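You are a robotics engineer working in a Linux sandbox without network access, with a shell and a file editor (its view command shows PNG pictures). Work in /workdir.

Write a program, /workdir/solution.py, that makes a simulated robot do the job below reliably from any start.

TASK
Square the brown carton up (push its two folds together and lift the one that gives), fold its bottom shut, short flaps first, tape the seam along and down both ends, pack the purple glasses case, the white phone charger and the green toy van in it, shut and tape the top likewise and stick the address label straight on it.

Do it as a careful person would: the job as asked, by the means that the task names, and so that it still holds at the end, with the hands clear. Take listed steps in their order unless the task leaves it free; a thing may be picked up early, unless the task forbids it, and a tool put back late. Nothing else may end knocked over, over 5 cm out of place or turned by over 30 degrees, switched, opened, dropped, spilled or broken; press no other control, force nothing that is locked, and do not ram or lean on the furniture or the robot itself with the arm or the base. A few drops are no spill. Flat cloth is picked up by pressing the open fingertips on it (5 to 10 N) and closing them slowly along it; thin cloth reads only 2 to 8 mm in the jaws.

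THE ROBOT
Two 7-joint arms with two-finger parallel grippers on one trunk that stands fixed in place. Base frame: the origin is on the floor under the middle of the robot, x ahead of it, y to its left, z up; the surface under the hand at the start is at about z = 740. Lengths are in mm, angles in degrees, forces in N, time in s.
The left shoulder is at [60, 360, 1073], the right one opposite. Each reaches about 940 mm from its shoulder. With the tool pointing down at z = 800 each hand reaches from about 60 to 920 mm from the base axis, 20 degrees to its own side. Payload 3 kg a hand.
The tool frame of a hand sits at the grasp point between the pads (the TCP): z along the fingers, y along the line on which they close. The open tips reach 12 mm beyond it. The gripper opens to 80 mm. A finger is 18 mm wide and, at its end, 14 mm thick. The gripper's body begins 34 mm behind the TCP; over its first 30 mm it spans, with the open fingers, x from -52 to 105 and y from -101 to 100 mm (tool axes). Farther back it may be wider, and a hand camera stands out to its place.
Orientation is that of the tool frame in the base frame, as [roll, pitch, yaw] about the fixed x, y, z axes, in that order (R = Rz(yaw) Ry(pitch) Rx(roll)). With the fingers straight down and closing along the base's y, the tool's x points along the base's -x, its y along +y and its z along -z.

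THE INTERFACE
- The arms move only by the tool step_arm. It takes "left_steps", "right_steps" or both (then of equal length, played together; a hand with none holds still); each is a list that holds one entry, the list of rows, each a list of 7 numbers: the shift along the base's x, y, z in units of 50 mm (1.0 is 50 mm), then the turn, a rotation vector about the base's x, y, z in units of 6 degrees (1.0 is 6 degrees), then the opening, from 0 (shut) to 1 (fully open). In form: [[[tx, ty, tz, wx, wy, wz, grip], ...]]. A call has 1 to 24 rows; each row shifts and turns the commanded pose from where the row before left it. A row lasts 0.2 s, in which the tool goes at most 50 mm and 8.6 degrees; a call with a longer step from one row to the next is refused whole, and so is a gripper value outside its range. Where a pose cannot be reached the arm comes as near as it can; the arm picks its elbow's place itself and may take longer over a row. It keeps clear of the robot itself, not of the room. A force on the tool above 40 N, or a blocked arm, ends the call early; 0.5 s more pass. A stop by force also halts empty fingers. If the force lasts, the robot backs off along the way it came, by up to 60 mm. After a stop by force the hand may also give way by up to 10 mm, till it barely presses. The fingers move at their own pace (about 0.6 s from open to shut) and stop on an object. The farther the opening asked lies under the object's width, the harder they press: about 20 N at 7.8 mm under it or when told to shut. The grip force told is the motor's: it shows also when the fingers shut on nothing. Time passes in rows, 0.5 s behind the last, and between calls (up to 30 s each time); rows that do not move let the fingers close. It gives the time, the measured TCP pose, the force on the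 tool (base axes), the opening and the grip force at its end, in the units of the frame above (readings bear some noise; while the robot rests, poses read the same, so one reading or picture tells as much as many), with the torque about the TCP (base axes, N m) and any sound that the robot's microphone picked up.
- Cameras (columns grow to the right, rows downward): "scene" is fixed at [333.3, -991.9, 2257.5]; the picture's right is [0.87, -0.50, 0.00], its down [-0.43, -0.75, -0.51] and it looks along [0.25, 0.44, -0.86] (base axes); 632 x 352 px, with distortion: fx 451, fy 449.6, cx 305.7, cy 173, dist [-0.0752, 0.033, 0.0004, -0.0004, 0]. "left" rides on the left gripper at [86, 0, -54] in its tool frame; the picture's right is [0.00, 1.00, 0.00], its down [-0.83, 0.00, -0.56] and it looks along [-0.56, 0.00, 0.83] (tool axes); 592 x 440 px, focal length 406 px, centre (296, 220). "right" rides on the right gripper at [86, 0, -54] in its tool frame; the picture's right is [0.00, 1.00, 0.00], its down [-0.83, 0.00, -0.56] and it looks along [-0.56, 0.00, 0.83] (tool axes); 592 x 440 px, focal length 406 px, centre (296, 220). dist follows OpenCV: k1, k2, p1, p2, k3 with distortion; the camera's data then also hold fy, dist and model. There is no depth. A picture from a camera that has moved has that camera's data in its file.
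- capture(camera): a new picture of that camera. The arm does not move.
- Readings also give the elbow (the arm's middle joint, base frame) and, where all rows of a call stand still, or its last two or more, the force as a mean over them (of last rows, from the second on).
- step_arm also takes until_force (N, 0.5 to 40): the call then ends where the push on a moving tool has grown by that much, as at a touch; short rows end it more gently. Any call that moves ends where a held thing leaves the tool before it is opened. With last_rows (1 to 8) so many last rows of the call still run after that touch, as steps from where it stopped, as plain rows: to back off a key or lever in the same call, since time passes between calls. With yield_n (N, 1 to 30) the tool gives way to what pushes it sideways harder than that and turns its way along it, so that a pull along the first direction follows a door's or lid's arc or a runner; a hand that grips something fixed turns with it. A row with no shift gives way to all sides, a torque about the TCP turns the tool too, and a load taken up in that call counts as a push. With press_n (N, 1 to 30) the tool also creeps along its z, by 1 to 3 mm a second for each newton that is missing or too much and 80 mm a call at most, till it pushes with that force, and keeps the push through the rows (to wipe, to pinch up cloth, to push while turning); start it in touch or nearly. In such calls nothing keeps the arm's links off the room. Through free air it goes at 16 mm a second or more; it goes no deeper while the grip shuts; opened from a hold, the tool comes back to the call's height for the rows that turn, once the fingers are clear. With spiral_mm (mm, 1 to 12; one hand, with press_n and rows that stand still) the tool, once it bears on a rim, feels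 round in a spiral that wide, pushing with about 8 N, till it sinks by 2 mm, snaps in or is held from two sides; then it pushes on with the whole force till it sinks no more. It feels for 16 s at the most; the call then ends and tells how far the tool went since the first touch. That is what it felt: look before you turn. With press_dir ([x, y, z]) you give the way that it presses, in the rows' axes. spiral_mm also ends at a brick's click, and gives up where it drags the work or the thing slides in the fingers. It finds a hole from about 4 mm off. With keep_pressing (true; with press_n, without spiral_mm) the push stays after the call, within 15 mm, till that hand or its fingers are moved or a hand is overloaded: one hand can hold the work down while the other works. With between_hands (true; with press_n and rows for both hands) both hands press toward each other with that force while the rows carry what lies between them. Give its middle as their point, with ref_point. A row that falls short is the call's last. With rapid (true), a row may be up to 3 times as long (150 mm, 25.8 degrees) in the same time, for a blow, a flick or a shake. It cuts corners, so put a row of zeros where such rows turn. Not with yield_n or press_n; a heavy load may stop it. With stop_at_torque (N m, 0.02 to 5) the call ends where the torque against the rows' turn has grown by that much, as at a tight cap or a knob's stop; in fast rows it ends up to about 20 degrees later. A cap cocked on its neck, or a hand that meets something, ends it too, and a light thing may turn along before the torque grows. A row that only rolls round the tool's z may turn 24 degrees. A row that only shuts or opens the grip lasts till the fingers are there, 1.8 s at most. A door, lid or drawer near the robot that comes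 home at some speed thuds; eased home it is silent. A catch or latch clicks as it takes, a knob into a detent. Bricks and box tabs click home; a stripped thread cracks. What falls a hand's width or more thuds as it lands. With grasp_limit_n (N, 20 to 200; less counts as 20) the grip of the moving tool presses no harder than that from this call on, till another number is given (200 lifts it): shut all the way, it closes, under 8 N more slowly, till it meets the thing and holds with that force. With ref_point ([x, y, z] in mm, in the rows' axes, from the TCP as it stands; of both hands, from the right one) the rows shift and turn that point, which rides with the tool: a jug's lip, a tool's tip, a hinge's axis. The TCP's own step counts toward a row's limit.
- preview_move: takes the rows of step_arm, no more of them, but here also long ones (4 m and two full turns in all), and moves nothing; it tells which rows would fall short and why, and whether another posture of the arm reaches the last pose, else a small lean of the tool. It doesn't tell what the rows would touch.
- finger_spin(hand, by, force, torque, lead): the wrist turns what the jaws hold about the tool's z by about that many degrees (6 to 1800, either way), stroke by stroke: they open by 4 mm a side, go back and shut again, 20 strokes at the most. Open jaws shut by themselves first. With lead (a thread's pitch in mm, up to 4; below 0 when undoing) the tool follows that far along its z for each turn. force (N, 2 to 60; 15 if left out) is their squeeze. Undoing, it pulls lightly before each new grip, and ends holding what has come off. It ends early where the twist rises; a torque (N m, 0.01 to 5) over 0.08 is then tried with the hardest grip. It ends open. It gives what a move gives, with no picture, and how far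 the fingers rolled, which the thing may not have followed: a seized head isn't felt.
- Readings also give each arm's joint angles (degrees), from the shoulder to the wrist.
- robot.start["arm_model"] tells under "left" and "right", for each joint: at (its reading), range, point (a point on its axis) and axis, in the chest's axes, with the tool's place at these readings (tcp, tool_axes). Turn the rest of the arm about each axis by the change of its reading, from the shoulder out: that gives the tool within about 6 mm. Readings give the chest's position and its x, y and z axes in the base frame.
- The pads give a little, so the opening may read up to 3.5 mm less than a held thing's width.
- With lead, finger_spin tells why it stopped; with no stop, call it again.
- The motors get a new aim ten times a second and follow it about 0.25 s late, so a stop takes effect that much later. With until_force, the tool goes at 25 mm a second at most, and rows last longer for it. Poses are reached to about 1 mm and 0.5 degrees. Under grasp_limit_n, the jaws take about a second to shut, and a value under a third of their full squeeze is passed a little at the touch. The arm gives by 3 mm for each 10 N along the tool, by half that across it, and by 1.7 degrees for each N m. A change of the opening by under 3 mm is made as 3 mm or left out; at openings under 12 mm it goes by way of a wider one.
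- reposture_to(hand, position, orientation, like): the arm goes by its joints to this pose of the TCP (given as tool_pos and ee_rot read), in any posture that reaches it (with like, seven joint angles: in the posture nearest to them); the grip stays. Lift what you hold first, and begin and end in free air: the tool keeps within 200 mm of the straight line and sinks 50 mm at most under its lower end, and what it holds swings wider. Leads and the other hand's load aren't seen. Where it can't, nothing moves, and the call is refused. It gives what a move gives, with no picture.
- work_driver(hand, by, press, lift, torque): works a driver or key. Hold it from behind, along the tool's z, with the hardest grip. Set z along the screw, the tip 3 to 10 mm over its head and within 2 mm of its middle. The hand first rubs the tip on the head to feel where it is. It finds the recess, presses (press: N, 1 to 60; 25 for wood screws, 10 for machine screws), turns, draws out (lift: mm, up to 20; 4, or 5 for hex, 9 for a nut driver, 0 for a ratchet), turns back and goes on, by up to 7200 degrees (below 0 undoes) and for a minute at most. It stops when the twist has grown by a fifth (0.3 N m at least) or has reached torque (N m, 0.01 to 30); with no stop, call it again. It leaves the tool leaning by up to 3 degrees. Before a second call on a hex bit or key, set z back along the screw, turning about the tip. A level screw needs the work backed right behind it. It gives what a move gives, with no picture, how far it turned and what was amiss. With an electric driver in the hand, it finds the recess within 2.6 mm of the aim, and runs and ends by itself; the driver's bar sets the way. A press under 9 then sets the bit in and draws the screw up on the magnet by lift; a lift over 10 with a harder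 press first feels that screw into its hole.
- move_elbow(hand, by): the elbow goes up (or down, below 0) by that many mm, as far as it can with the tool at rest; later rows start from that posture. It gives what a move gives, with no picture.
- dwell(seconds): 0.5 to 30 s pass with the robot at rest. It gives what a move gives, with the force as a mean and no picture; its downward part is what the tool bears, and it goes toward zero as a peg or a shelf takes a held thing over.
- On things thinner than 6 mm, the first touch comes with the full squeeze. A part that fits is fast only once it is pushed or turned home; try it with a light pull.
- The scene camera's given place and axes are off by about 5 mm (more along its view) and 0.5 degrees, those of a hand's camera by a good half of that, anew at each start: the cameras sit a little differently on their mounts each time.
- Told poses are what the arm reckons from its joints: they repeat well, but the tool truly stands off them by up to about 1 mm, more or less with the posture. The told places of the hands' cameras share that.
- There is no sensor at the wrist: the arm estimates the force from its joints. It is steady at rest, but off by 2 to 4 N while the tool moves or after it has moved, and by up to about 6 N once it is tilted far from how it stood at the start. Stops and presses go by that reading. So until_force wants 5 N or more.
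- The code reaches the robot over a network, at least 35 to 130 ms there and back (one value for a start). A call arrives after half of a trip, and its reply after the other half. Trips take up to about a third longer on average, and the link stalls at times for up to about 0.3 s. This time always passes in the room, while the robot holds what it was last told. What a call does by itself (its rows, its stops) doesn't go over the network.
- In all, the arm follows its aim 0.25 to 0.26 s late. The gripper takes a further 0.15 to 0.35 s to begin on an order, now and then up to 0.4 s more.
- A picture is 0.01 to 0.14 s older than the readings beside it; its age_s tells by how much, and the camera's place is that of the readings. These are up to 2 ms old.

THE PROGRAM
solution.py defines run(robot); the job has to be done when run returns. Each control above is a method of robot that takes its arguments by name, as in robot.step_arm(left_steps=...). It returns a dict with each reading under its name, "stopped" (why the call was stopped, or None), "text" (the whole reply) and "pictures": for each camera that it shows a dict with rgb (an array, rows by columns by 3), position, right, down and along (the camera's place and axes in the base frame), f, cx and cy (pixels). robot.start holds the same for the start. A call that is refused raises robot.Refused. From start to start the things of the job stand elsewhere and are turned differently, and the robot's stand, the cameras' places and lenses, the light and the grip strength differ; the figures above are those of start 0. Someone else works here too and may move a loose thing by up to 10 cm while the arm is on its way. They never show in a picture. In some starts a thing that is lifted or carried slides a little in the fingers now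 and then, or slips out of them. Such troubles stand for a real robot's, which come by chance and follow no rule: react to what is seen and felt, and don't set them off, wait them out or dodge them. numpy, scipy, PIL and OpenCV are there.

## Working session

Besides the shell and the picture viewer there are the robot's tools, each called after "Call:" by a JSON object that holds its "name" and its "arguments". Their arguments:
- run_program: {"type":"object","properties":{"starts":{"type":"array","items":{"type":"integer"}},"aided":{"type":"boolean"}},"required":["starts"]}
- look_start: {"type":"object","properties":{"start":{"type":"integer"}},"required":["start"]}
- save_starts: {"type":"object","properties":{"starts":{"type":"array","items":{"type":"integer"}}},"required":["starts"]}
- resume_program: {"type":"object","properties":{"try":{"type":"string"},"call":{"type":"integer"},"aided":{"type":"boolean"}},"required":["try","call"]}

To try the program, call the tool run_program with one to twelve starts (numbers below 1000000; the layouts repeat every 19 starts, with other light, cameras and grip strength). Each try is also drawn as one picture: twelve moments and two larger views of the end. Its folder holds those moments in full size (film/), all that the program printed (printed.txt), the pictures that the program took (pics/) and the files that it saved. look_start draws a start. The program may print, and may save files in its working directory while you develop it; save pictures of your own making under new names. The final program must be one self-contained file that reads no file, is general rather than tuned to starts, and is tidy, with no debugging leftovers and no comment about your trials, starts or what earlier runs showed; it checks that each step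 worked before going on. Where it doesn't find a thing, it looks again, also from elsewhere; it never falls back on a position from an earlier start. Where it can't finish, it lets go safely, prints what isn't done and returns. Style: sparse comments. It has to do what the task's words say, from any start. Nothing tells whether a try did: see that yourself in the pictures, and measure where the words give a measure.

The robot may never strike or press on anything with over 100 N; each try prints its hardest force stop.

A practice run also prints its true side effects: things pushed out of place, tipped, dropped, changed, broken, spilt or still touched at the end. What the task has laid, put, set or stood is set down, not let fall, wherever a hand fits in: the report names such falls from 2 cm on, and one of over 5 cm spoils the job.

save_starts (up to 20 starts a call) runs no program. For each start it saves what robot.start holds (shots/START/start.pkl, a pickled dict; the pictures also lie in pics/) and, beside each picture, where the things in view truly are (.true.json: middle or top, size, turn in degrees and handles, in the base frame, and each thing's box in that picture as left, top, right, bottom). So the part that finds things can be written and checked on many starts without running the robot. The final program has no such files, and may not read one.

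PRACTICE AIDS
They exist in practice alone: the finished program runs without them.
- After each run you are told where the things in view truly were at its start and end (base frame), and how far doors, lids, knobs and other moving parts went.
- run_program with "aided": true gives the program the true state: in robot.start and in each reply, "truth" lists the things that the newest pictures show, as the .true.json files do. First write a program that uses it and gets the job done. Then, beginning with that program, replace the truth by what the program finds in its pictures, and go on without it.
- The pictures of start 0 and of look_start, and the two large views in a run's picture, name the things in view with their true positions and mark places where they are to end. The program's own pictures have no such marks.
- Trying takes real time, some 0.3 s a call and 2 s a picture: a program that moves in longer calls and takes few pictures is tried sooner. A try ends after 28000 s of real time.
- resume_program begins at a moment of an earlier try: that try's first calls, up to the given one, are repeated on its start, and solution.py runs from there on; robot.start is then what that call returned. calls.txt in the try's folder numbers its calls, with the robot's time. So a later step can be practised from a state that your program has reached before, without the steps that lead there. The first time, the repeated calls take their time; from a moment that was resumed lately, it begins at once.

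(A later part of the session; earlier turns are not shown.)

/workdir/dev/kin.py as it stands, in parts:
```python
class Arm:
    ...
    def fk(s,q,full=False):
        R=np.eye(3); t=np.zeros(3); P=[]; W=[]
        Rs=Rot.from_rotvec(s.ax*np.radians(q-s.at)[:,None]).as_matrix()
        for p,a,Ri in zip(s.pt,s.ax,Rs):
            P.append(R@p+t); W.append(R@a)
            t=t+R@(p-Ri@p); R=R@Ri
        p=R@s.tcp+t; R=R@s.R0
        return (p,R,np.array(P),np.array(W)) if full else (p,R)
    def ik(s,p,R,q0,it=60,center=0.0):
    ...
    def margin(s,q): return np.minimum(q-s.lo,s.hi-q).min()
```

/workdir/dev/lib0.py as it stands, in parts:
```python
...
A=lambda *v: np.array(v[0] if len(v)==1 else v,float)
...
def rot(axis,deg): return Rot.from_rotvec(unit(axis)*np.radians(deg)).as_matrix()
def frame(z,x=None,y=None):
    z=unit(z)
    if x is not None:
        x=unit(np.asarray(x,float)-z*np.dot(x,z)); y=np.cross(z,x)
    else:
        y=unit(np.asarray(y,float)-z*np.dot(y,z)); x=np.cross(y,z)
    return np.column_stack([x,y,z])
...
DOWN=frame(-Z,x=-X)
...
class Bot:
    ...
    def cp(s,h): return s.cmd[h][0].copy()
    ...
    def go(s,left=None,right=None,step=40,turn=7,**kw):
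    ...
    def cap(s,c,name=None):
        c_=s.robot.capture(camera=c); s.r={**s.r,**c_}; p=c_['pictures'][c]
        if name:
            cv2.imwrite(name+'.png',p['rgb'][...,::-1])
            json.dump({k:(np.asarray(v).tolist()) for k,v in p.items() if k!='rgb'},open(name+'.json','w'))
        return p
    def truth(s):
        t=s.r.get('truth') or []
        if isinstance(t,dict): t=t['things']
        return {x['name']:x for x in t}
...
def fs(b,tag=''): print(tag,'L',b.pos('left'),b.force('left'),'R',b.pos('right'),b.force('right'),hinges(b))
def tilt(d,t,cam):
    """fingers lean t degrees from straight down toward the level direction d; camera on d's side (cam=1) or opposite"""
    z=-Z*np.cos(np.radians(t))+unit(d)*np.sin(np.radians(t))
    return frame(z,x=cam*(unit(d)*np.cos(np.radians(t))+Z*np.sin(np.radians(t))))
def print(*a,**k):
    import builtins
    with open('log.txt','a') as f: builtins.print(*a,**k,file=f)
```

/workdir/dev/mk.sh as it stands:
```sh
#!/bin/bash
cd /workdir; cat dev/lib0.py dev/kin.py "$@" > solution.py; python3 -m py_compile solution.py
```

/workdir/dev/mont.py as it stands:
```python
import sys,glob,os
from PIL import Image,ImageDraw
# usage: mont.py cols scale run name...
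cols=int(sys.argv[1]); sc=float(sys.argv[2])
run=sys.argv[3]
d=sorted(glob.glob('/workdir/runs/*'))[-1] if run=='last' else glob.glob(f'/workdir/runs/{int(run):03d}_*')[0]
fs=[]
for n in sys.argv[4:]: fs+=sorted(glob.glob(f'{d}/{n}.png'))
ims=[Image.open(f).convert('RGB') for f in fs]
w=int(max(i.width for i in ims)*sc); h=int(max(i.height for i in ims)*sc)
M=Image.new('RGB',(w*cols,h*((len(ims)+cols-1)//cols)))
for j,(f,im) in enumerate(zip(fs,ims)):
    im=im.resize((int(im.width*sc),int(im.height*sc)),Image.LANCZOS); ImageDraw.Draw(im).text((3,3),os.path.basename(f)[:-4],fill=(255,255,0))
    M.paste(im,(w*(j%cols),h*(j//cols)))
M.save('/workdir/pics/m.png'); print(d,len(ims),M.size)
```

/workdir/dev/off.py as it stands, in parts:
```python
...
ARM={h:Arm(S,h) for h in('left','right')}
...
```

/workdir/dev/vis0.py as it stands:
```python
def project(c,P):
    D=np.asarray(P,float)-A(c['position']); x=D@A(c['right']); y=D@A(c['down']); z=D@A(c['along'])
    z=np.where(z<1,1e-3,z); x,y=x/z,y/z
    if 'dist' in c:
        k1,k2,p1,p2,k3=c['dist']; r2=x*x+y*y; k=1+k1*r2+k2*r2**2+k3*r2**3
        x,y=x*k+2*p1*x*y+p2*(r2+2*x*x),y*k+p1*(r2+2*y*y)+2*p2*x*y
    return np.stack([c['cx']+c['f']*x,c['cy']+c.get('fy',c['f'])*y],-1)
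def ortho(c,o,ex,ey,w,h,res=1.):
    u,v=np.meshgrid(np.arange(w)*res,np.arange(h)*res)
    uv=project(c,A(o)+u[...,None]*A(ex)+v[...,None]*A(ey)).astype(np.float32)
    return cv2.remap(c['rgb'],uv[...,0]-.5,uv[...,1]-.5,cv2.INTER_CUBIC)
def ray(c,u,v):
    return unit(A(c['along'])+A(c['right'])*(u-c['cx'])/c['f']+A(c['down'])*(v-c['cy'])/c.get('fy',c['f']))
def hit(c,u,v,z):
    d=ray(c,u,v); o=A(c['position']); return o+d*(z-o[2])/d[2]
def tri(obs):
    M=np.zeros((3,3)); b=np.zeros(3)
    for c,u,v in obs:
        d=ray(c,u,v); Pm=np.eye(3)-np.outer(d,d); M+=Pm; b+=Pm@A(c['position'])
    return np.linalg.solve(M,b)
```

```bash
cd /workdir && dev/lg | sed 's/bbf.*lw=/lw=/'; python3 dev/mont.py 3 1 last 'a*'
```

```text
 L [662.6 -59.  791.9] [ 2.9  3.  -0.7] R [ 690.1 -385.9  902.7] [-1.4 -3.6 10.6] lw=80.9 rbf=-0 rtf=-0 rw=80.9
90 L [662.6 -58.8 792. ] [ 3.2  3.5 -0.7] R [ 687.8 -359.9  909.9] [-1.4 -4.1 24. ] lw=90.6 rbf=-0 rtf=-0 rw=90.6
l L [ 549.5  299.3 1049. ] [ 0.   0.2 -0.2] R [ 686.8 -355.4  899.8] [-0.1  1.6  2.2] lw=21.4 rbf=0.5 rtf=0.4 rw=21.4
100 L [ 549.5  299.4 1049.2] [-0.4  0.6 -0.5] R [ 684.7 -325.9  897.9] [-0.2  1.6  1.9] lw=21.4 rbf=0.5 rtf=0.4 rw=21.4
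110 L [ 549.5  299.4 1049.2] [-0.3  0.6 -0.5] R [ 681.2 -298.   890. ] [-1.9  2.7  1. ] lw=21.4 rbf=0.5 rtf=0.4 rw=21.4
120 L [ 549.4  299.3 1049.2] [-0.5  0.6 -0.5] R [ 679.2 -270.   877.3] [0.3 1.6 1. ] lw=21.4 rbf=0.5 rtf=0.4 rw=21.4
130 L [ 549.4  299.4 1049.3] [-0.3  0.8 -0.4] R [ 676.8 -246.2  860.4] [-0.6  1.9  1.4] lw=21.4 rbf=0.5 rtf=0.4 rw=21.4
120 L [ 549.5  299.4 1049.2] [-0.2  0.9 -0.5] R [ 679.1 -270.3  877.9] [-1.6  0.8  0.8] lw=21.4 rbf=0.5 rtf=0.4 rw=21.4
110 L [ 549.5  299.4 1049.2] [-0.1  0.9 -0.4] R [ 681.6 -297.3  892.7] [-0.4  1.4  2.6] lw=21.4 rbf=0.5 rtf=0.4 rw=21.4
100 L [ 549.5  299.3 1049.2] [-0.3  1.  -0.4] R [ 684.  -326.2  903.8] [-0.6  2.1  1.8] lw=21.4 rbf=0.5 rtf=0.4 rw=21.4
90 L [ 549.4  299.5 1049.2] [-0.1  0.9 -0.4] R [ 685.8 -355.8  909.3] [-1.5  0.5  2. ] lw=21.4 rbf=0.5 rtf=0.4 rw=21.4
80 L [ 549.5  299.3 1049.2] [-0.1  0.9 -0.5] R [ 689.  -385.5  909.9] [-0.1  2.6  0.7] lw=21.4 rbf=0.5 rtf=0.4 rw=21.4
free L [ 549.5  299.4 1049.2] [-0.1  0.9 -0.5] R [ 688.8 -385.1  940.4] [-1.1  1.2  1.8] lw=21.4 rbf=0.5 rtf=0.4 rw=21.4
free L [ 549.4  299.4 1049.2] [0.4 1.  0.7] R [ 548.5 -447.3 1044. ] [ 0.3 -0.7 -0.1] bbf=0 btf=0 bw=158.6 lbf=0.2 rbf=0.5 rtf=0.4 rw=21.4
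free L [ 549.5  299.4 1049.2] [0.4 0.9 0.8] R [ 548.6 -447.2 1044. ] [ 0.6 -0.8 -0.1] bbf=0 btf=0 bw=158.6 lbf=0.2 rbf=0.5 rtf=0.4 rw=21.4
/workdir/runs/012_start2 2 (1896, 352)
```

View /workdir/pics/m.png

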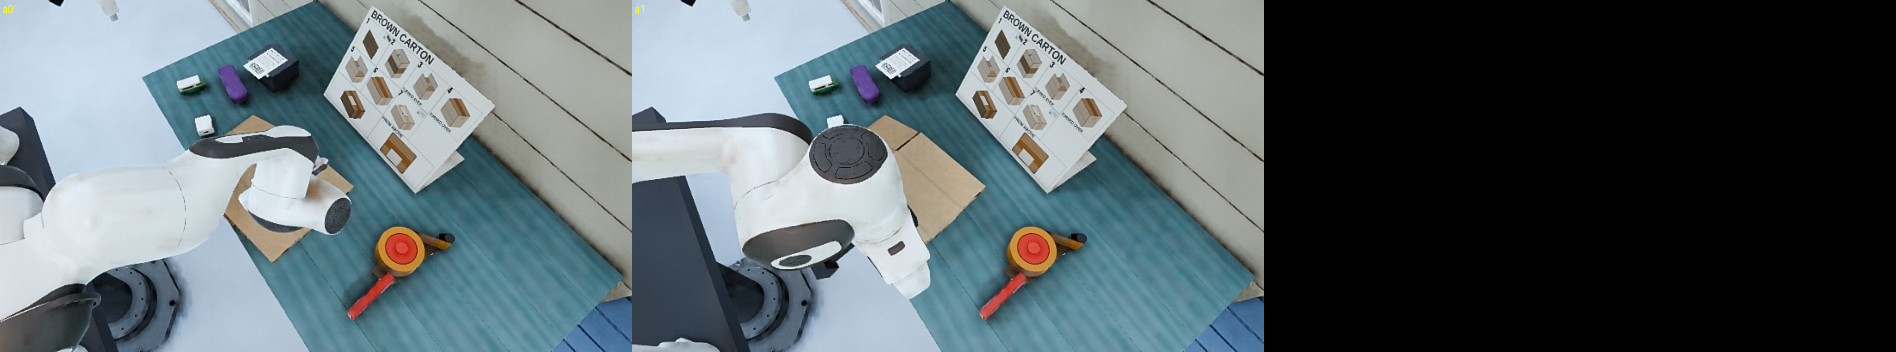

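```bash
cd /workdir
cat >> dev/off.py <<'EOF'
def track(h,poses,q0=None,verbose=True,center=6):
    a=ARM[h]; q=a.at if q0 is None else A(q0); p,R=a.fk(q); out=[]
    for P,Q in poses:
        rv=Rot.from_matrix(Q@R.T).as_rotvec(); n=int(max(np.linalg.norm(P-p)/40,np.degrees(np.linalg.norm(rv))/8))+1
        for i in range(1,n+1):
            q,e=a.ik(p+(P-p)*i/n,Rot.from_rotvec(rv*i/n).as_matrix()@R,q,it=12,center=center)
        q,e=a.ik(A(P),Q,q,it=20)
        p,R=A(P),Q; out.append((q,e))
        if verbose: print(h[0],A(P),np.round(q).astype(int),'err %.0f margin %.0f'%(e,a.margin(q)))
    return out
EOF
python3 - <<'EOF'
exec(open('/workdir/dev/off.py').read())
for h,s in(('left',1),('right',-1)):
    P=[]
    for t,r,z,hw in [(10,0,750,205),(45,0,830,200),(60,30,860,200),(80,60,890,200),(90,90,880,200),(90,90,880,147),(90,90,880,70)]:
        R=rot(Y,r)@tilt(-s*Y,t,1); P.append((A(660,-250+s*hw,z)-R@A(9,0,12),R))
    track(h,P)
EOF
tail -16 runs/010_start2/calls.txt | head -8
```

```text
l [660.  -34.1 760.3] [ 46  55 -16  86  34  40 100] err 0 margin 19
l [660.  -35.2 832.1] [28 44  0 95 71 41 61] err 0 margin 55
l [659.1 -35.1 858.4] [20 49  1 86 74 68 82] err 0 margin 37
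l [654.1 -36.6 886.6] [ 13  49   8  92  90  76 100] err 0 margin 19
l [651. -38. 880.] [  3  44  18 100 100  71 116] err 100 margin 3
l [651. -91. 880.] [ 10  46  17  93 107  70 116] err 20 margin 3
l [ 651. -168.  880.] [ -7  66  54  83  81  43 119] err 101 margin 0
r [ 660.  -465.9  760.3] [ -3  41  -8 109  27  35  58] err 0 margin 58
r [ 660.  -464.8  832.1] [-22  40   2  99  44  67  42] err 0 margin 59
r [ 659.1 -464.9  858.4] [-24  53  -1  76  45 100  70] err 0 margin 46
r [ 654.1 -463.4  886.6] [-24  58  -6  75  63 115  98] err 0 margin 21
r [ 651. -462.  880.] [ 16  71 -67  84 109 143 118] err 94 margin 1
r [ 651. -409.  880.] [ 12  58 -48  90  96 129 118] err 68 margin 1
r [ 651. -332.  880.] [ 15  52 -41  98  95 121 118] err 55 margin 1
21 27.0 s capture
22 28.2 s step_arm
23 29.7 s step_arm
24 31.5 s step_arm
25 33.3 s step_arm
26 33.5 s capture
27 35.5 s step_arm
28 37.7 s step_arm
```

```bash
cd /workdir && cat > dev/e1.py <<'EOF'
def wall(b):
    T=b.truth()
    for n in('left','right'):
        if f'brown carton {n} wall' in T: return T[f'brown carton {n} wall']['now']
def diag(th): return np.sqrt(240**2+170**2+2*240*170*np.cos(np.radians(th)))
def run(robot):
    b=Bot(robot); I=b.truth()['brown carton inside']
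    u=rot(Z,I['yaw'])@X; w=np.cross(Z,u)
    F=A(I['top'])+44.5*w-120*u; F[2]=743.5
    K=A(-9,0,12)
    def P(c,R,g=None): return (c-R@K,R,g)
    RL=tilt(u,8,-1); RR=tilt(-u,8,-1)
    G=F+410*u+6*Z
    b.go(left=[P(F-10*u+120*Z,RL,60)],right=[P(G+10*u+120*Z,RR,60)])
    b.go(left=[P(F-10*u,RL)],right=[P(G+10*u,RR)],step=15); fs(b)
    b.go(left=[P(F+15*u,RL)],right=[P(G-15*u,RR)],step=3); fs(b,'squeeze')
    for th,pre in [(6,15),(10,13),(15,9),(20,7)]:
        t=np.radians(th); G=F+(240+170*np.cos(t))*u+170*np.sin(t)*Z
        b.go(left=[P(F+pre*u,RL)],right=[P(G-pre*u,RR)],step=3); fs(b,th)
    C=(F+G)/2; e=np.degrees(np.arctan2(G[2]-F[2],(G-F)@u))
    def hold(c,r,t,th,pre,e=0,k=K):
        Q=rot(-u,r)@rot(w,e); d=Q@u; h=diag(th)/2-pre
        L=Q@tilt(u,t,-1); R=Q@tilt(-u,t,-1)
        return (c-d*h-L@k,L),(c+d*h-R@k,R)
    def do(*a,step=12,**k):
        l,r=hold(*a,**k); b.go(left=[l],right=[r],step=step,turn=4); fs(b,a[1:])
    def at(z): return A(C[0],C[1],z)
    do(at(830),0,20,20,7); do(at(870),0,45,20,7); b.cap('scene','a0')
    do(at(880),30,60,20,7); do(at(895),60,75,20,7); do(at(890),90,80,20,7); b.cap('scene','a1')
    for th in (40,60,90): do(at(882),90,80,th,3,step=6)
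    b.cap('scene','a2')
    for th in (110,130,150): do(at(882),90,80,th,3,step=6)
    b.cap('scene','a3')
    do(at(875),90,80,150,3)
    for th in (130,110,90,70,50,30): do(at(875),90,80,th,0,step=6)
    b.cap('scene','a4')
EOF
dev/mk.sh dev/e1.py
```

```text
(no output)
```

Call:
{"name": "run_program", "arguments": {"starts": [2], "aided": true}}

```text
start 2: the program ran to its end; ended at 45 s after 30 calls; force stops 8, the hardest at 58 N; side effects: post gun is still touched; picture: runs/013_start2/film.png
truly, at the start (base frame, mm): purple glasses case middle [773.0, 156.0, 758.0], turned -98.0 degrees; brown carton inside top [628.0, -192.0, 828.0], turned -85.0 degrees; white phone charger middle [628.0, 61.0, 754.0], turned -18.0 degrees; green toy van middle [662.0, 226.0, 759.0], turned -12.0 degrees; address label middle [879.0, 119.0, 815.0], turned -81.0 degrees; brown carton back bottom flap middle [594.0, -366.0, 752.0], turned to 0.0 degrees (shut 90.0, open 0.0); brown carton front bottom flap middle [579.0, -196.0, 742.0], turned to 0.0 degrees (shut 90.0, open 0.0); brown carton back wall middle [687.0, -358.0, 752.0], turned to 178.0 degrees (shut 90.0, open 0.0); brown carton left bottom flap middle [580.0, -161.0, 749.0], turned to 0.0 degrees (shut 90.0, open 0.0); brown carton left wall middle [670.0, -153.0, 749.0], turned to 2.0 degrees (shut 90.0, open 0.0); brown carton back top flap middle [781.0, -349.0, 752.0], turned to 0.0 degrees (shut 90.0, open 0.0); brown carton front top flap middle [766.0, -180.0, 742.0], turned to 0.0 degrees (shut 90.0, open 0.0); brown carton left top flap middle [759.0, -146.0, 749.0], turned to 0.0 degrees (shut 90.0, open 0.0); label feeder middle [905.0, 123.0, 777.0], turned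 -81.0 degrees
truly, at the end (base frame, mm): purple glasses case middle [773.0, 156.0, 758.0], turned -98.0 degrees; brown carton inside top [676.0, -186.0, 828.0], turned -82.0 degrees; white phone charger middle [628.0, 61.0, 754.0], turned -18.0 degrees; green toy van middle [662.0, 226.0, 759.0], turned -12.0 degrees; address label middle [879.0, 119.0, 815.0], turned -81.0 degrees; brown carton left bottom flap middle [625.0, -151.0, 777.0], turned to -0.0 degrees (shut 90.0, open 0.0); brown carton right bottom flap middle [660.0, -390.0, 774.0], turned to 0.8 degrees (shut 90.0, open 0.0); brown carton left wall middle [714.0, -139.0, 777.0], turned to 21.7 degrees (shut 90.0, open 0.0); brown carton back bottom flap middle [650.0, -350.0, 808.0], turned to 0.3 degrees (shut 90.0, open 0.0); brown carton right wall middle [749.0, -378.0, 773.0], turned to 21.7 degrees (shut 90.0, open 0.0); brown carton back wall middle [743.0, -336.0, 809.0], turned to 158.3 degrees (shut 90.0, open 0.0); brown carton front bottom flap middle [627.0, -193.0, 743.0], turned to 1.0 degrees (shut 90.0, open 0.0); brown carton left top flap middle [803.0, -126.0, 777.0], turned to 0.3 degrees (shut 90.0, open 0.0); red tape gun middle [802.0, -573.0, 769.0], turned 10.0 degrees; brown carton right top flap middle [838.0, -364.0, 774.0], turned to 0.7 degrees (shut 90.0, open 0.0); brown carton back top flap middle [836.0, -323.0, 808.0], turned to 0.0 degrees (shut 90.0, open 0.0)
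truly, parts that move: brown carton back bottom flap turns from 90 (shut) to 0 (open) degrees: 0 at the start, 0 to 1.4 on the way, 0.3 at the end; brown carton front bottom flap turns from 90 (shut) to 0 (open) degrees: 0 at the start, 0 to 3.7 on the way, 1 at the end; brown carton back wall turns from 90 (shut) to 0 (open) degrees: 178 at the start, 103.6 to 178 on the way, 158.3 at the end; brown carton left bottom flap turns from 90 (shut) to 0 (open) degrees: 0 at the start, -0.1 to 0.1 on the way, -0 at the end; brown carton left wall turns from 90 (shut) to 0 (open) degrees: 2 at the start, 2 to 76.4 on the way, 21.7 at the end; brown carton back top flap turns from 90 (shut) to 0 (open) degrees: 0 at the start, 0 to 0 on the way, 0 at the end; brown carton front top flap turns from 90 (shut) to 0 (open) degrees: 0 at the start, 0 to 1.5 on the way, 0.6 at the end; brown carton left top flap turns from 90 (shut) to 0 (open) degrees: 0 at the start, 0 to 0.3 on the way, 0.3 at the end
```

```bash
cd /workdir && dev/lg | sed 's/bbf.*lw=/lw=/'; python3 dev/mont.py 3 1 last 'a*'
```

```text
 L [660.2 -48.4 754.5] [-0.4 -0.7  0.9] R [ 699.4 -496.7  760.5] [0.4 0.  0.6] lw=2 in[628.0, -192.0, 828.0] yaw-85
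squeeze L [664.5 -59.8 753.6] [-3.8 28.3  4.5] R [ 697.5 -487.9  762.8] [  0.8 -27.3  -0.2] lw=2.7 in[629.0, -193.0, 829.0] yaw-85
6 L [664.5 -59.8 753.6] [-3.2 28.   4. ] R [ 697.2 -486.8  775.6] [  1.6 -27.3   0.6] lw=7 in[629.0, -193.0, 828.0] yaw-85
10 L [664.4 -59.8 753.6] [-0.8 24.   3. ] R [ 697.9 -484.9  787.6] [  0.8 -22.2   3.4] lw=11.1 in[629.0, -193.0, 829.0] yaw-85
15 L [663.6 -59.3 753.9] [-1.2 18.   2.1] R [ 697.1 -481.5  801.1] [  1.9 -16.1   2.1] lw=15.7 in[629.0, -193.0, 829.0] yaw-85
20 L [662.3 -58.8 753.7] [ 0.3 13.4  1. ] R [ 697.9 -477.   814.3] [  2.  -12.6   3.3] lw=20.5 in[628.0, -193.0, 829.0] yaw-85
(0, 20, 20, 7) L [661.  -60.3 837.5] [ 1.   3.  -0.4] R [ 697.3 -474.8  837.5] [ 0.8 -3.  -1.8] lw=35.1 in[628.0, -213.0, 881.0] yaw-85
(0, 45, 20, 7) L [660.1 -59.  872.5] [ 1.4  3.  -0.1] R [ 697.8 -477.2  871.7] [-0.8 -1.4 -0.2] lw=35.8 in[632.0, -214.0, 921.0] yaw-85
(30, 60, 20, 7) L [660.4 -58.5 878.5] [ 3.   3.2 -1.3] R [ 697.  -477.4  877.8] [-0.6 -3.3  3.1] lw=35.7 in[725.0, -206.0, 908.0] yaw-89
(60, 75, 20, 7) L [657.1 -58.6 892. ] [ 4.4  3.8 -1.5] R [ 693.3 -476.6  891.5] [-0.5 -1.4  2. ] lw=36 in[712.0, -207.0, 908.0] yaw-89
(90, 80, 20, 7) L [655.  -59.2 889.2] [ 3.6  4.2 -0.7] R [ 691.4 -475.8  889. ] [-1.1 -1.3  2.6] lw=36.8 in[687.0, -210.0, 897.0] yaw-88
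(90, 80, 40, 3) L [656.1 -64.6 881.9] [ 4.1  5.7 -1. ] R [ 691.3 -471.2  881. ] [-0.7 -2.1  1.3] lw=44.9 rbf=-0 rtf=0.7 in[681.0, -218.0, 883.0] yaw-87
(90, 80, 60, 3) L [657.4 -76.  882.3] [ 2.  10.8  2.6] R [ 690.  -459.1  882.7] [-1.3 -6.6  6. ] lw=59.4 rbf=-0 rtf=0.8 in[677.0, -233.0, 870.0] yaw-84
   stopped: stopped in row 5 (left hand): the force on the tool passed its limit at 49 N (the readings are from after the stop); the commanded pose is now the measured one
   note: ['stops so far: 1, the hardest at 49 N']
(90, 80, 90, 3) L [662.8 -80.7 886. ] [3.5 4.8 0.7] R [ 689.4 -455.4  888.1] [-0.3 -3.4  4. ] lw=62.5 rbf=-0 rtf=0.8 in[681.0, -237.0, 871.0] yaw-85
   stopped: stopped in row 5 (left hand): the force on the tool passed its limit at 53 N (the readings are from after the stop); the commanded pose is now the measured one
   note: ['stops so far: 2, the hardest at 53 N']
(90, 80, 110, 3) L [668.6 -83.3 889.6] [4.2 6.6 0.6] R [ 688.6 -450.4  894. ] [-0.8 -4.4  4.5] lw=66.3 rbf=-0.3 rtf=0.8 in[685.0, -240.0, 872.0] yaw-85
   stopped: stopped in row 5 (left hand): the force on the tool passed its limit at 46 N (the readings are from after the stop); the commanded pose is now the measured one
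   note: ['stops so far: 3, the hardest at 53 N']
(90, 80, 130, 3) L [674.  -84.7 892.5] [3.5 8.6 1.4] R [ 688.4 -442.9  900.6] [-1.6 -4.   5.2] lw=70.6 rbf=-0.4 rtf=0.8 in[688.0, -241.0, 874.0] yaw-86
   stopped: stopped in row 5 (left hand): the force on the tool passed its limit at 49 N (the readings are from after the stop); the commanded pose is now the measured one
   note: ['stops so far: 4, the hardest at 53 N']
(90, 80, 150, 3) L [679.3 -86.7 896.2] [3.8 8.1 1.6] R [ 687.8 -439.1  903.7] [-2.2 -5.   5.2] lw=73.2 rbf=-0.4 rtf=0.8 in[691.0, -243.0, 875.0] yaw-87
   stopped: stopped in row 3 (left hand): the force on the tool passed its limit at 58 N (the readings are from after the stop); the commanded pose is now the measured one
   note: ['stops so far: 5, the hardest at 58 N']
(90, 80, 150, 3) L [685.  -87.4 898.6] [3.3 7.8 2.5] R [ 687.8 -435.1  906.5] [ 0.  -7.   4.6] lw=75.3 rbf=-0.4 rtf=0.8 in[694.0, -244.0, 875.0] yaw-88
   stopped: stopped in row 5 (left hand): the force on the tool passed its limit at 47 N (the readings are from after the stop); the commanded pose is now the measured one
   note: ['stops so far: 6, the hardest at 58 N']
(90, 80, 130, 0) L [688.4 -87.1 898.1] [4.4 7.2 2.3] R [ 687.5 -432.   908.9] [-1.7 -4.1  7.8] lw=76.4 rbf=-0.5 rtf=0.8 in[696.0, -243.0, 875.0] yaw-89
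   stopped: stopped in row 5 (left hand): the force on the tool passed its limit at 44 N (the readings are from after the stop); the commanded pose is now the measured one
   note: ['stops so far: 7, the hardest at 58 N']
(90, 80, 110, 0) L [689.2 -84.7 896. ] [3.8 8.8 3. ] R [ 689.3 -434.8  905.8] [-1.1 -6.1  5.2] lw=74.2 rbf=-0.4 rtf=0.8 in[698.0, -241.0, 875.0] yaw-89
   stopped: stopped in row 6 (left hand): the force on the tool passed its limit at 46 N (the readings are from after the stop); the commanded pose is now the measured one
   note: ['stops so far: 8, the hardest at 58 N']
(90, 80, 90, 0) L [682.9 -80.1 889. ] [5.3 9.2 2.1] R [ 690.5 -446.8  892.6] [ 0.2 -4.3  5.5] lw=66.3 rbf=0.8 rtf=0.8 in[695.0, -236.0, 873.0] yaw-87
   note: ['stops so far: 8, the hardest at 58 N']
(90, 80, 70, 0) L [660.3 -76.3 877.9] [ 2.3 29.9 11.7] R [ 688.7 -456.5  878.7] [  0.1 -18.   14.6] lw=59.2 rbf=3.6 rtf=0.8 in[680.0, -232.0, 869.0] yaw-81
   note: ['stops so far: 8, the hardest at 58 N']
(90, 80, 50, 0) L [653.4 -72.2 874.8] [4.9 3.2 0.1] R [ 689.5 -463.7  873.6] [-1.8  1.5  3.1] lw=55.3 rbf=2.1 rtf=0.8 in[686.0, -228.0, 869.0] yaw-81
   note: ['stops so far: 8, the hardest at 58 N']
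(90, 80, 30, 0) L [651.9 -60.6 875.1] [ 4.2  0.9 -1. ] R [ 691.5 -477.   875. ] [-2.7  2.4  7.6] lw=21.7 rbf=0.8 rtf=0.7 in[676.0, -186.0, 828.0] yaw-82
/workdir/runs/013_start2 5 (1896, 704)
```

View /workdir/pics/m.png

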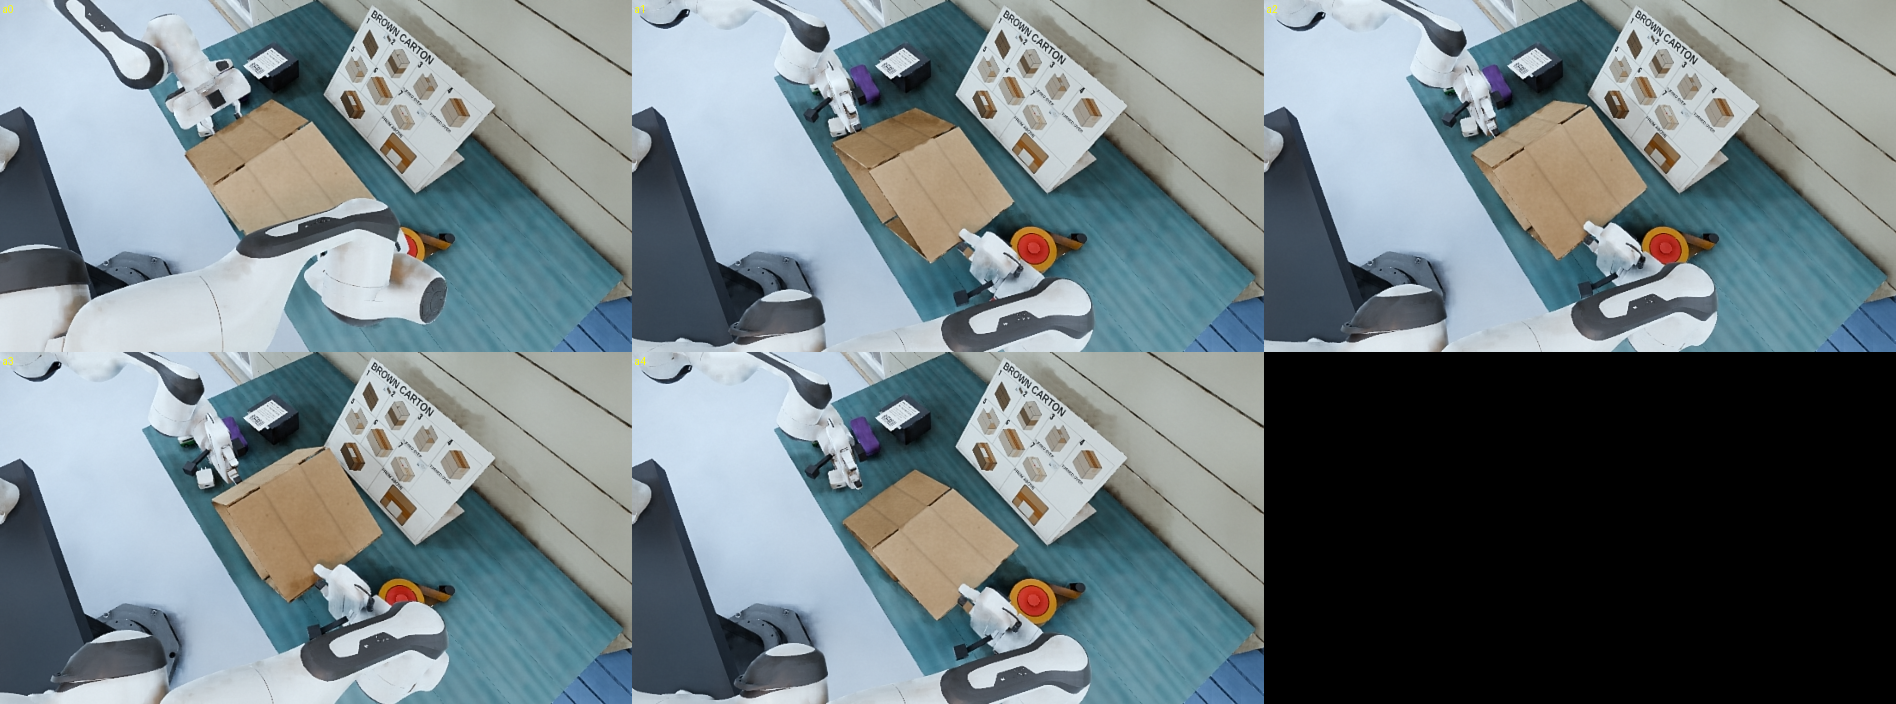

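```bash
cd /workdir
cat >> dev/lib0.py <<'EOF'
def wall(b):
    T=b.truth()
    for n in('left','right'):
        if f'brown carton {n} wall' in T: return T[f'brown carton {n} wall']['now']
    if 'brown carton back wall' in T: return 180-T['brown carton back wall']['now']
EOF
cat > dev/e1.py <<'EOF'
def run(robot):
    b=Bot(robot)
    u=rot(Z,-85)@X; w=np.cross(Z,u)
    b.go(left=[(b.cp('left')-20*u,),(b.cp('left')-20*u+100*Z,),((550,200,1050),rot(Z,-90)@DOWN)],right=[(b.cp('right')+20*u+10*Z,),(b.cp('right')+20*u+100*Z,)],step=20); fs(b)
    T=b.truth(); f=T['brown carton back bottom flap']; print(f)
    H=A(f['pivot'])-63*u
    def ori(a,lean=0):
        R=frame(w*np.cos(np.radians(a))-Z*np.sin(np.radians(a)),x=u); return rot(R[:,1],lean)@R
    a=42; R=ori(a); m=-w*np.sin(np.radians(a))-Z*np.cos(np.radians(a))
    p=H-72*w-14*Z-25*m
    b.go(right=[(p-50*w+120*Z,R,50),(p-45*w,)]); fs(b,'pre')
    b.go(right=[(p,)],step=10); fs(b,'in'); b.cap('scene','a0'); b.cap('right','b0')
    g=H-70*R[:,2]
    b.go(right=[(g,R,0,5),(None,None,0,3)],step=10); fs(b,'pinch'); print(b.r['right_finger_gap'],b.r['right_grasp_force']); b.cap('scene','a1')
    end=A(720,-200,0)
    for r in (20,42,60,75,90):
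        t=np.radians(r); R=ori(max(r,42))
        h=(g if False else H)*(1-r/90)+end*r/90; h[2]=742+185*np.sin(t)+66*np.cos(t)+(8 if r<90 else 3)
        b.go(right=[(h-70*R[:,2],R)],step=20,turn=5); fs(b,r)
    b.cap('scene','a2'); b.cap('left','b1'); b.cap('right','b2'); fs(b)
    for n,t in b.truth().items():
        if 'carton' in n: print(t)
EOF
dev/mk.sh dev/e1.py; head -8 runs/013*/calls.txt
```

```text
1 3.4 s step_arm
2 5.6 s step_arm
3 8.1 s step_arm
4 9.5 s step_arm
5 10.9 s step_arm
6 12.5 s step_arm
7 14.2 s step_arm
8 16.4 s step_arm
```

Call:
{"name": "resume_program", "arguments": {"try": "013_start2", "call": 7, "aided": true}}

```text
start 2: the program ran to its end; ended at 37 s after 15 calls; force stops 1, the hardest at 40 N; side effects: none; picture: runs/014_start2/film.png
truly, at the start (base frame, mm): purple glasses case middle [773.0, 156.0, 758.0], turned -98.0 degrees; brown carton inside top [628.0, -192.0, 828.0], turned -85.0 degrees; white phone charger middle [628.0, 61.0, 754.0], turned -18.0 degrees; green toy van middle [662.0, 226.0, 759.0], turned -12.0 degrees; address label middle [879.0, 119.0, 815.0], turned -81.0 degrees; brown carton back bottom flap middle [594.0, -366.0, 752.0], turned to 0.0 degrees (shut 90.0, open 0.0); brown carton front bottom flap middle [579.0, -196.0, 742.0], turned to 0.0 degrees (shut 90.0, open 0.0); brown carton back wall middle [687.0, -358.0, 752.0], turned to 178.0 degrees (shut 90.0, open 0.0); brown carton left bottom flap middle [580.0, -161.0, 749.0], turned to 0.0 degrees (shut 90.0, open 0.0); brown carton left wall middle [670.0, -153.0, 749.0], turned to 2.0 degrees (shut 90.0, open 0.0); brown carton back top flap middle [781.0, -349.0, 752.0], turned to 0.0 degrees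 (shut 90.0, open 0.0); brown carton front top flap middle [766.0, -180.0, 742.0], turned to 0.0 degrees (shut 90.0, open 0.0); brown carton left top flap middle [759.0, -146.0, 749.0], turned to 0.0 degrees (shut 90.0, open 0.0); label feeder middle [905.0, 123.0, 777.0], turned -81.0 degrees
truly, at the end (base frame, mm): brown carton middle [691.0, -182.0, 742.0], turned -84.0 degrees; purple glasses case middle [773.0, 156.0, 758.0], turned -98.0 degrees; brown carton inside top [647.0, -187.0, 828.0], turned -84.0 degrees; white phone charger middle [628.0, 61.0, 754.0], turned -18.0 degrees; green toy van middle [662.0, 226.0, 759.0], turned -12.0 degrees; address label middle [879.0, 119.0, 815.0], turned -81.0 degrees; brown carton left wall middle [687.0, -147.0, 749.0], turned to 2.0 degrees (shut 90.0, open 0.0); brown carton left top flap middle [776.0, -137.0, 749.0], turned to 0.1 degrees (shut 90.0, open 0.0); brown carton front top flap middle [784.0, -171.0, 742.0], turned to 0.2 degrees (shut 90.0, open 0.0); brown carton left bottom flap middle [598.0, -157.0, 749.0], turned to 0.0 degrees (shut 90.0, open 0.0); brown carton front bottom flap middle [598.0, -192.0, 742.0], turned to 0.3 degrees (shut 90.0, open 0.0); brown carton back wall middle [710.0, -351.0, 752.0], turned to 178.0 degrees (shut 90.0, open 0.0); brown carton back top flap middle [803.0, -340.0, 751.0], turned to 0.1 degrees (shut 90.0, open 0.0); brown carton back bottom flap middle [616.0, -361.0, 752.0], turned to -0.6 degrees (shut 90.0, open 0.0); carton leaflet middle [1085.0, -248.0, 873.0], turned -90.0 degrees; label feeder middle [905.0, 123.0, 777.0], turned -81.0 degrees
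truly, parts that move: brown carton back bottom flap turns from 90 (shut) to 0 (open) degrees: 0 at the start, -0.6 to 0.1 on the way, -0.6 at the end; brown carton front bottom flap turns from 90 (shut) to 0 (open) degrees: 0 at the start, 0 to 0.3 on the way, 0.3 at the end; brown carton back wall turns from 90 (shut) to 0 (open) degrees: 178 at the start, 159.5 to 178 on the way, 178 at the end; brown carton left bottom flap turns from 90 (shut) to 0 (open) degrees: 0 at the start, 0 to 0 on the way, 0 at the end; brown carton left wall turns from 90 (shut) to 0 (open) degrees: 2 at the start, 2 to 20.5 on the way, 2 at the end; brown carton back top flap turns from 90 (shut) to 0 (open) degrees: 0 at the start, 0 to 0.1 on the way, 0.1 at the end; brown carton front top flap turns from 90 (shut) to 0 (open) degrees: 0 at the start, 0 to 0.2 on the way, 0.2 at the end; brown carton left top flap turns from 90 (shut) to 0 (open) degrees: 0 at the start, 0 to 0.1 on the way, 0.1 at the end
```

```bash
cd /workdir && dev/lg | cut -c1-260; python3 dev/mont.py 3 .8 last 'a*' 'b*'
```

```text
 L [ 548.2  194.2 1049.3] [ 1.1  0.  -0.5] R [ 699.4 -489.6  911.6] [-2.2  1.1 -0.2] bbf=0.1 btf=0.1 bw=178 fbf=0.1 ftf=0 lbf=0 ltf=0.1 lw=2 in[623.0, -187.0, 828.0] yaw-85
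{'name': 'brown carton back bottom flap', 'centre': [589.0, -361.0, 752.0], 'handles': [[558.0, -402.0, 751.0]], 'moves': 'turns', 'axis': [0.09, -1.0, 0.0], 'pivot': [632.0, -357.0, 752.0], 'now': 0.1, 'shut_open': [90.0, 0.0]}
   note: ['right hand out of reach, approached as far as the arm can: row 11 (row 11: joint 5 at its end (1 is at the shoulder); short by 13.0 mm and 0.0 degrees)']
pre L [ 548.4  194.3 1049.6] [ 0.7 -0.5 -0.2] R [ 525.9 -295.6  767.5] [-1.2  2.8 -2.3] bbf=0.1 btf=0.1 bw=178 fbf=0.1 ftf=0 lbf=0 ltf=0.1 lw=2 in[623.0, -187.0, 828.0] yaw-85
   stopped: stopped in row 4 (right hand): the force on the tool passed its limit at 40 N (the readings are from after the stop); the commanded pose is now the measured one
   note: ['stops so far: 1, the hardest at 40 N']
in L [ 548.3  193.9 1049.5] [ 0.6  0.  -0.5] R [ 547.  -293.3  767. ] [-0.8  3.6 -1.6] bbf=0.1 btf=0.1 bw=178 fbf=0.1 ftf=0 lbf=0 ltf=0.1 lw=2 in[623.0, -187.0, 828.0] yaw-85
   note: ['stops so far: 1, the hardest at 40 N']
pinch L [ 548.3  193.8 1049.6] [ 0.5  0.5 -0.2] R [ 574.5 -299.1  798.8] [-0.5  4.9 -1.7] bbf=-0.6 btf=0.1 bw=178 fbf=0.3 ftf=0.2 lbf=0 ltf=0.1 lw=2 rbf=0.1 in[647.0, -187.0, 828.0] yaw-84
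0.0 22.4
   note: ['stops so far: 1, the hardest at 40 N']
20 L [ 548.3  193.8 1049.5] [ 0.5  0.1 -0.1] R [ 595.1 -277.4  922.5] [ 1.4  2.9 -1.6] bbf=-0.6 btf=0.1 bw=178 fbf=0.3 ftf=0.2 lbf=0 ltf=0.1 lw=2 rbf=0.1 in[647.0, -187.0, 828.0] yaw-84
   note: ['stops so far: 1, the hardest at 40 N']
42 L [ 548.3  194.1 1049.5] [ 0.7  0.4 -0.2] R [ 618.3 -255.1  969.8] [ 0.2  2.9 -3.8] bbf=-0.6 btf=0.1 bw=178 fbf=0.3 ftf=0.2 lbf=0 ltf=0.1 lw=2 rbf=0.1 in[647.0, -187.0, 828.0] yaw-84
   note: ['stops so far: 1, the hardest at 40 N']
60 L [ 548.3  194.1 1049.5] [ 0.6  0.5 -1. ] R [ 654.3 -234.5 1003.7] [-1.   2.5 -3.3] bbf=-0.6 btf=0.1 bw=178 fbf=0.3 ftf=0.2 lbf=0 ltf=0.1 lw=2 rbf=0.1 in[647.0, -187.0, 828.0] yaw-84
   note: ['stops so far: 1, the hardest at 40 N']
75 L [ 548.2  193.7 1049.6] [ 0.7 -0.2 -1.8] R [ 686.4 -217.6 1013. ] [ 0.1  2.5 -0.1] bbf=-0.6 btf=0.1 bw=178 fbf=0.3 ftf=0.2 lbf=0 ltf=0.1 lw=2 rbf=0.1 in[647.0, -187.0, 828.0] yaw-84
   note: ['stops so far: 1, the hardest at 40 N']
90 L [ 548.2  193.5 1049.3] [ 0.9 -0.1 -1.6] R [ 720.  -201.1  999.7] [ 1.3  0.  -1.7] bbf=-0.6 btf=0.1 bw=178 fbf=0.3 ftf=0.2 lbf=0 ltf=0.1 lw=2 rbf=0.1 in[647.0, -187.0, 828.0] yaw-84
 L [ 548.2  193.5 1049.3] [ 0.9 -0.1 -1.6] R [ 720.  -201.1  999.7] [ 1.3  0.  -1.7] bbf=-0.6 btf=0.1 bw=178 fbf=0.3 ftf=0.2 lbf=0 ltf=0.1 lw=2 in[647.0, -187.0, 828.0] yaw-84
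{'name': 'brown carton', 'centre': [691.0, -182.0, 742.0], 'size': [240.0, 101.0, 4.0], 'yaw': -84.0, 'tilt': 0, 'foot_top_z': [740.0, 743.0]}
{'name': 'brown carton inside', 'top': [647.0, -187.0, 828.0], 'size': [228.0, 158.0], 'yaw': -84.0}
{'name': 'brown carton left wall', 'centre': [687.0, -147.0, 749.0], 'moves': 'turns', 'axis': [-0.99, -0.11, 0.0], 'pivot': [696.0, -231.0, 750.0], 'now': 2.0, 'shut_open': [90.0, 0.0]}
{'name': 'brown carton left top flap', 'centre': [776.0, -137.0, 749.0], 'handles': [[811.0, -133.0, 749.0]], 'moves': 'turns', 'axis': [-0.11, 0.99, -0.03], 'pivot': [733.0, -142.0, 749.0], 'now': 0.1, 'shut_open': [90.0, 0.0]}
{'name': 'brown carton front top flap', 'centre': [784.0, -171.0, 742.0], 'handles': [[819.0, -168.0, 742.0]], 'moves': 'turns', 'axis': [0.11, -0.99, 0.0], 'pivot': [741.0, -176.0, 742.0], 'now': 0.2, 'shut_open': [90.0, 0.0]}
{'name': 'brown carton left bottom flap', 'centre': [598.0, -157.0, 749.0], 'handles': [[566.0, -188.0, 750.0]], 'moves': 'turns', 'axis': [0.11, -0.99, 0.03], 'pivot': [641.0, -152.0, 749.0], 'now': 0.0, 'shut_open': [90.0, 0.0]}
{'name': 'brown carton front bottom flap', 'centre': [598.0, -192.0, 742.0], 'handles': [[559.0, -157.0, 742.0]], 'moves': 'turns', 'axis': [-0.11, 0.99, 0.0], 'pivot': [641.0, -187.0, 742.0], 'now': 0.3, 'shut_open': [90.0, 0.0]}
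{'name': 'brown carton back wall', 'centre': [710.0, -351.0, 752.0], 'moves': 'turns', 'axis': [-0.99, -0.11, 0.0], 'pivot': [723.0, -470.0, 750.0], 'now': 178.0, 'shut_open': [90.0, 0.0]}
{'name': 'brown carton back top flap', 'centre': [803.0, -340.0, 751.0], 'handles': [[837.0, -336.0, 751.0]], 'moves': 'turns', 'axis': [-0.11, 0.99, 0.0], 'pivot': [760.0, -345.0, 752.0], 'now': 0.1, 'shut_open': [90.0, 0.0]}
{'name': 'brown carton back bottom flap', 'centre': [616.0, -361.0, 752.0], 'handles': [[586.0, -404.0, 752.0]], 'moves': 'turns', 'axis': [0.11, -0.99, 0.0], 'pivot': [659.0, -356.0, 752.0], 'now': -0.6, 'shut_open': [90.0, 0.0]}
{'name': 'carton leaflet', 'centre': [1085.0, -248.0, 873.0], 'size': [420.0, 193.0, 265.0], 'yaw': -90.0, 'tilt': 0, 'foot_top_z': [740.0, 1005.0]}
/workdir/runs/014_start2 6 (1515, 704)
```

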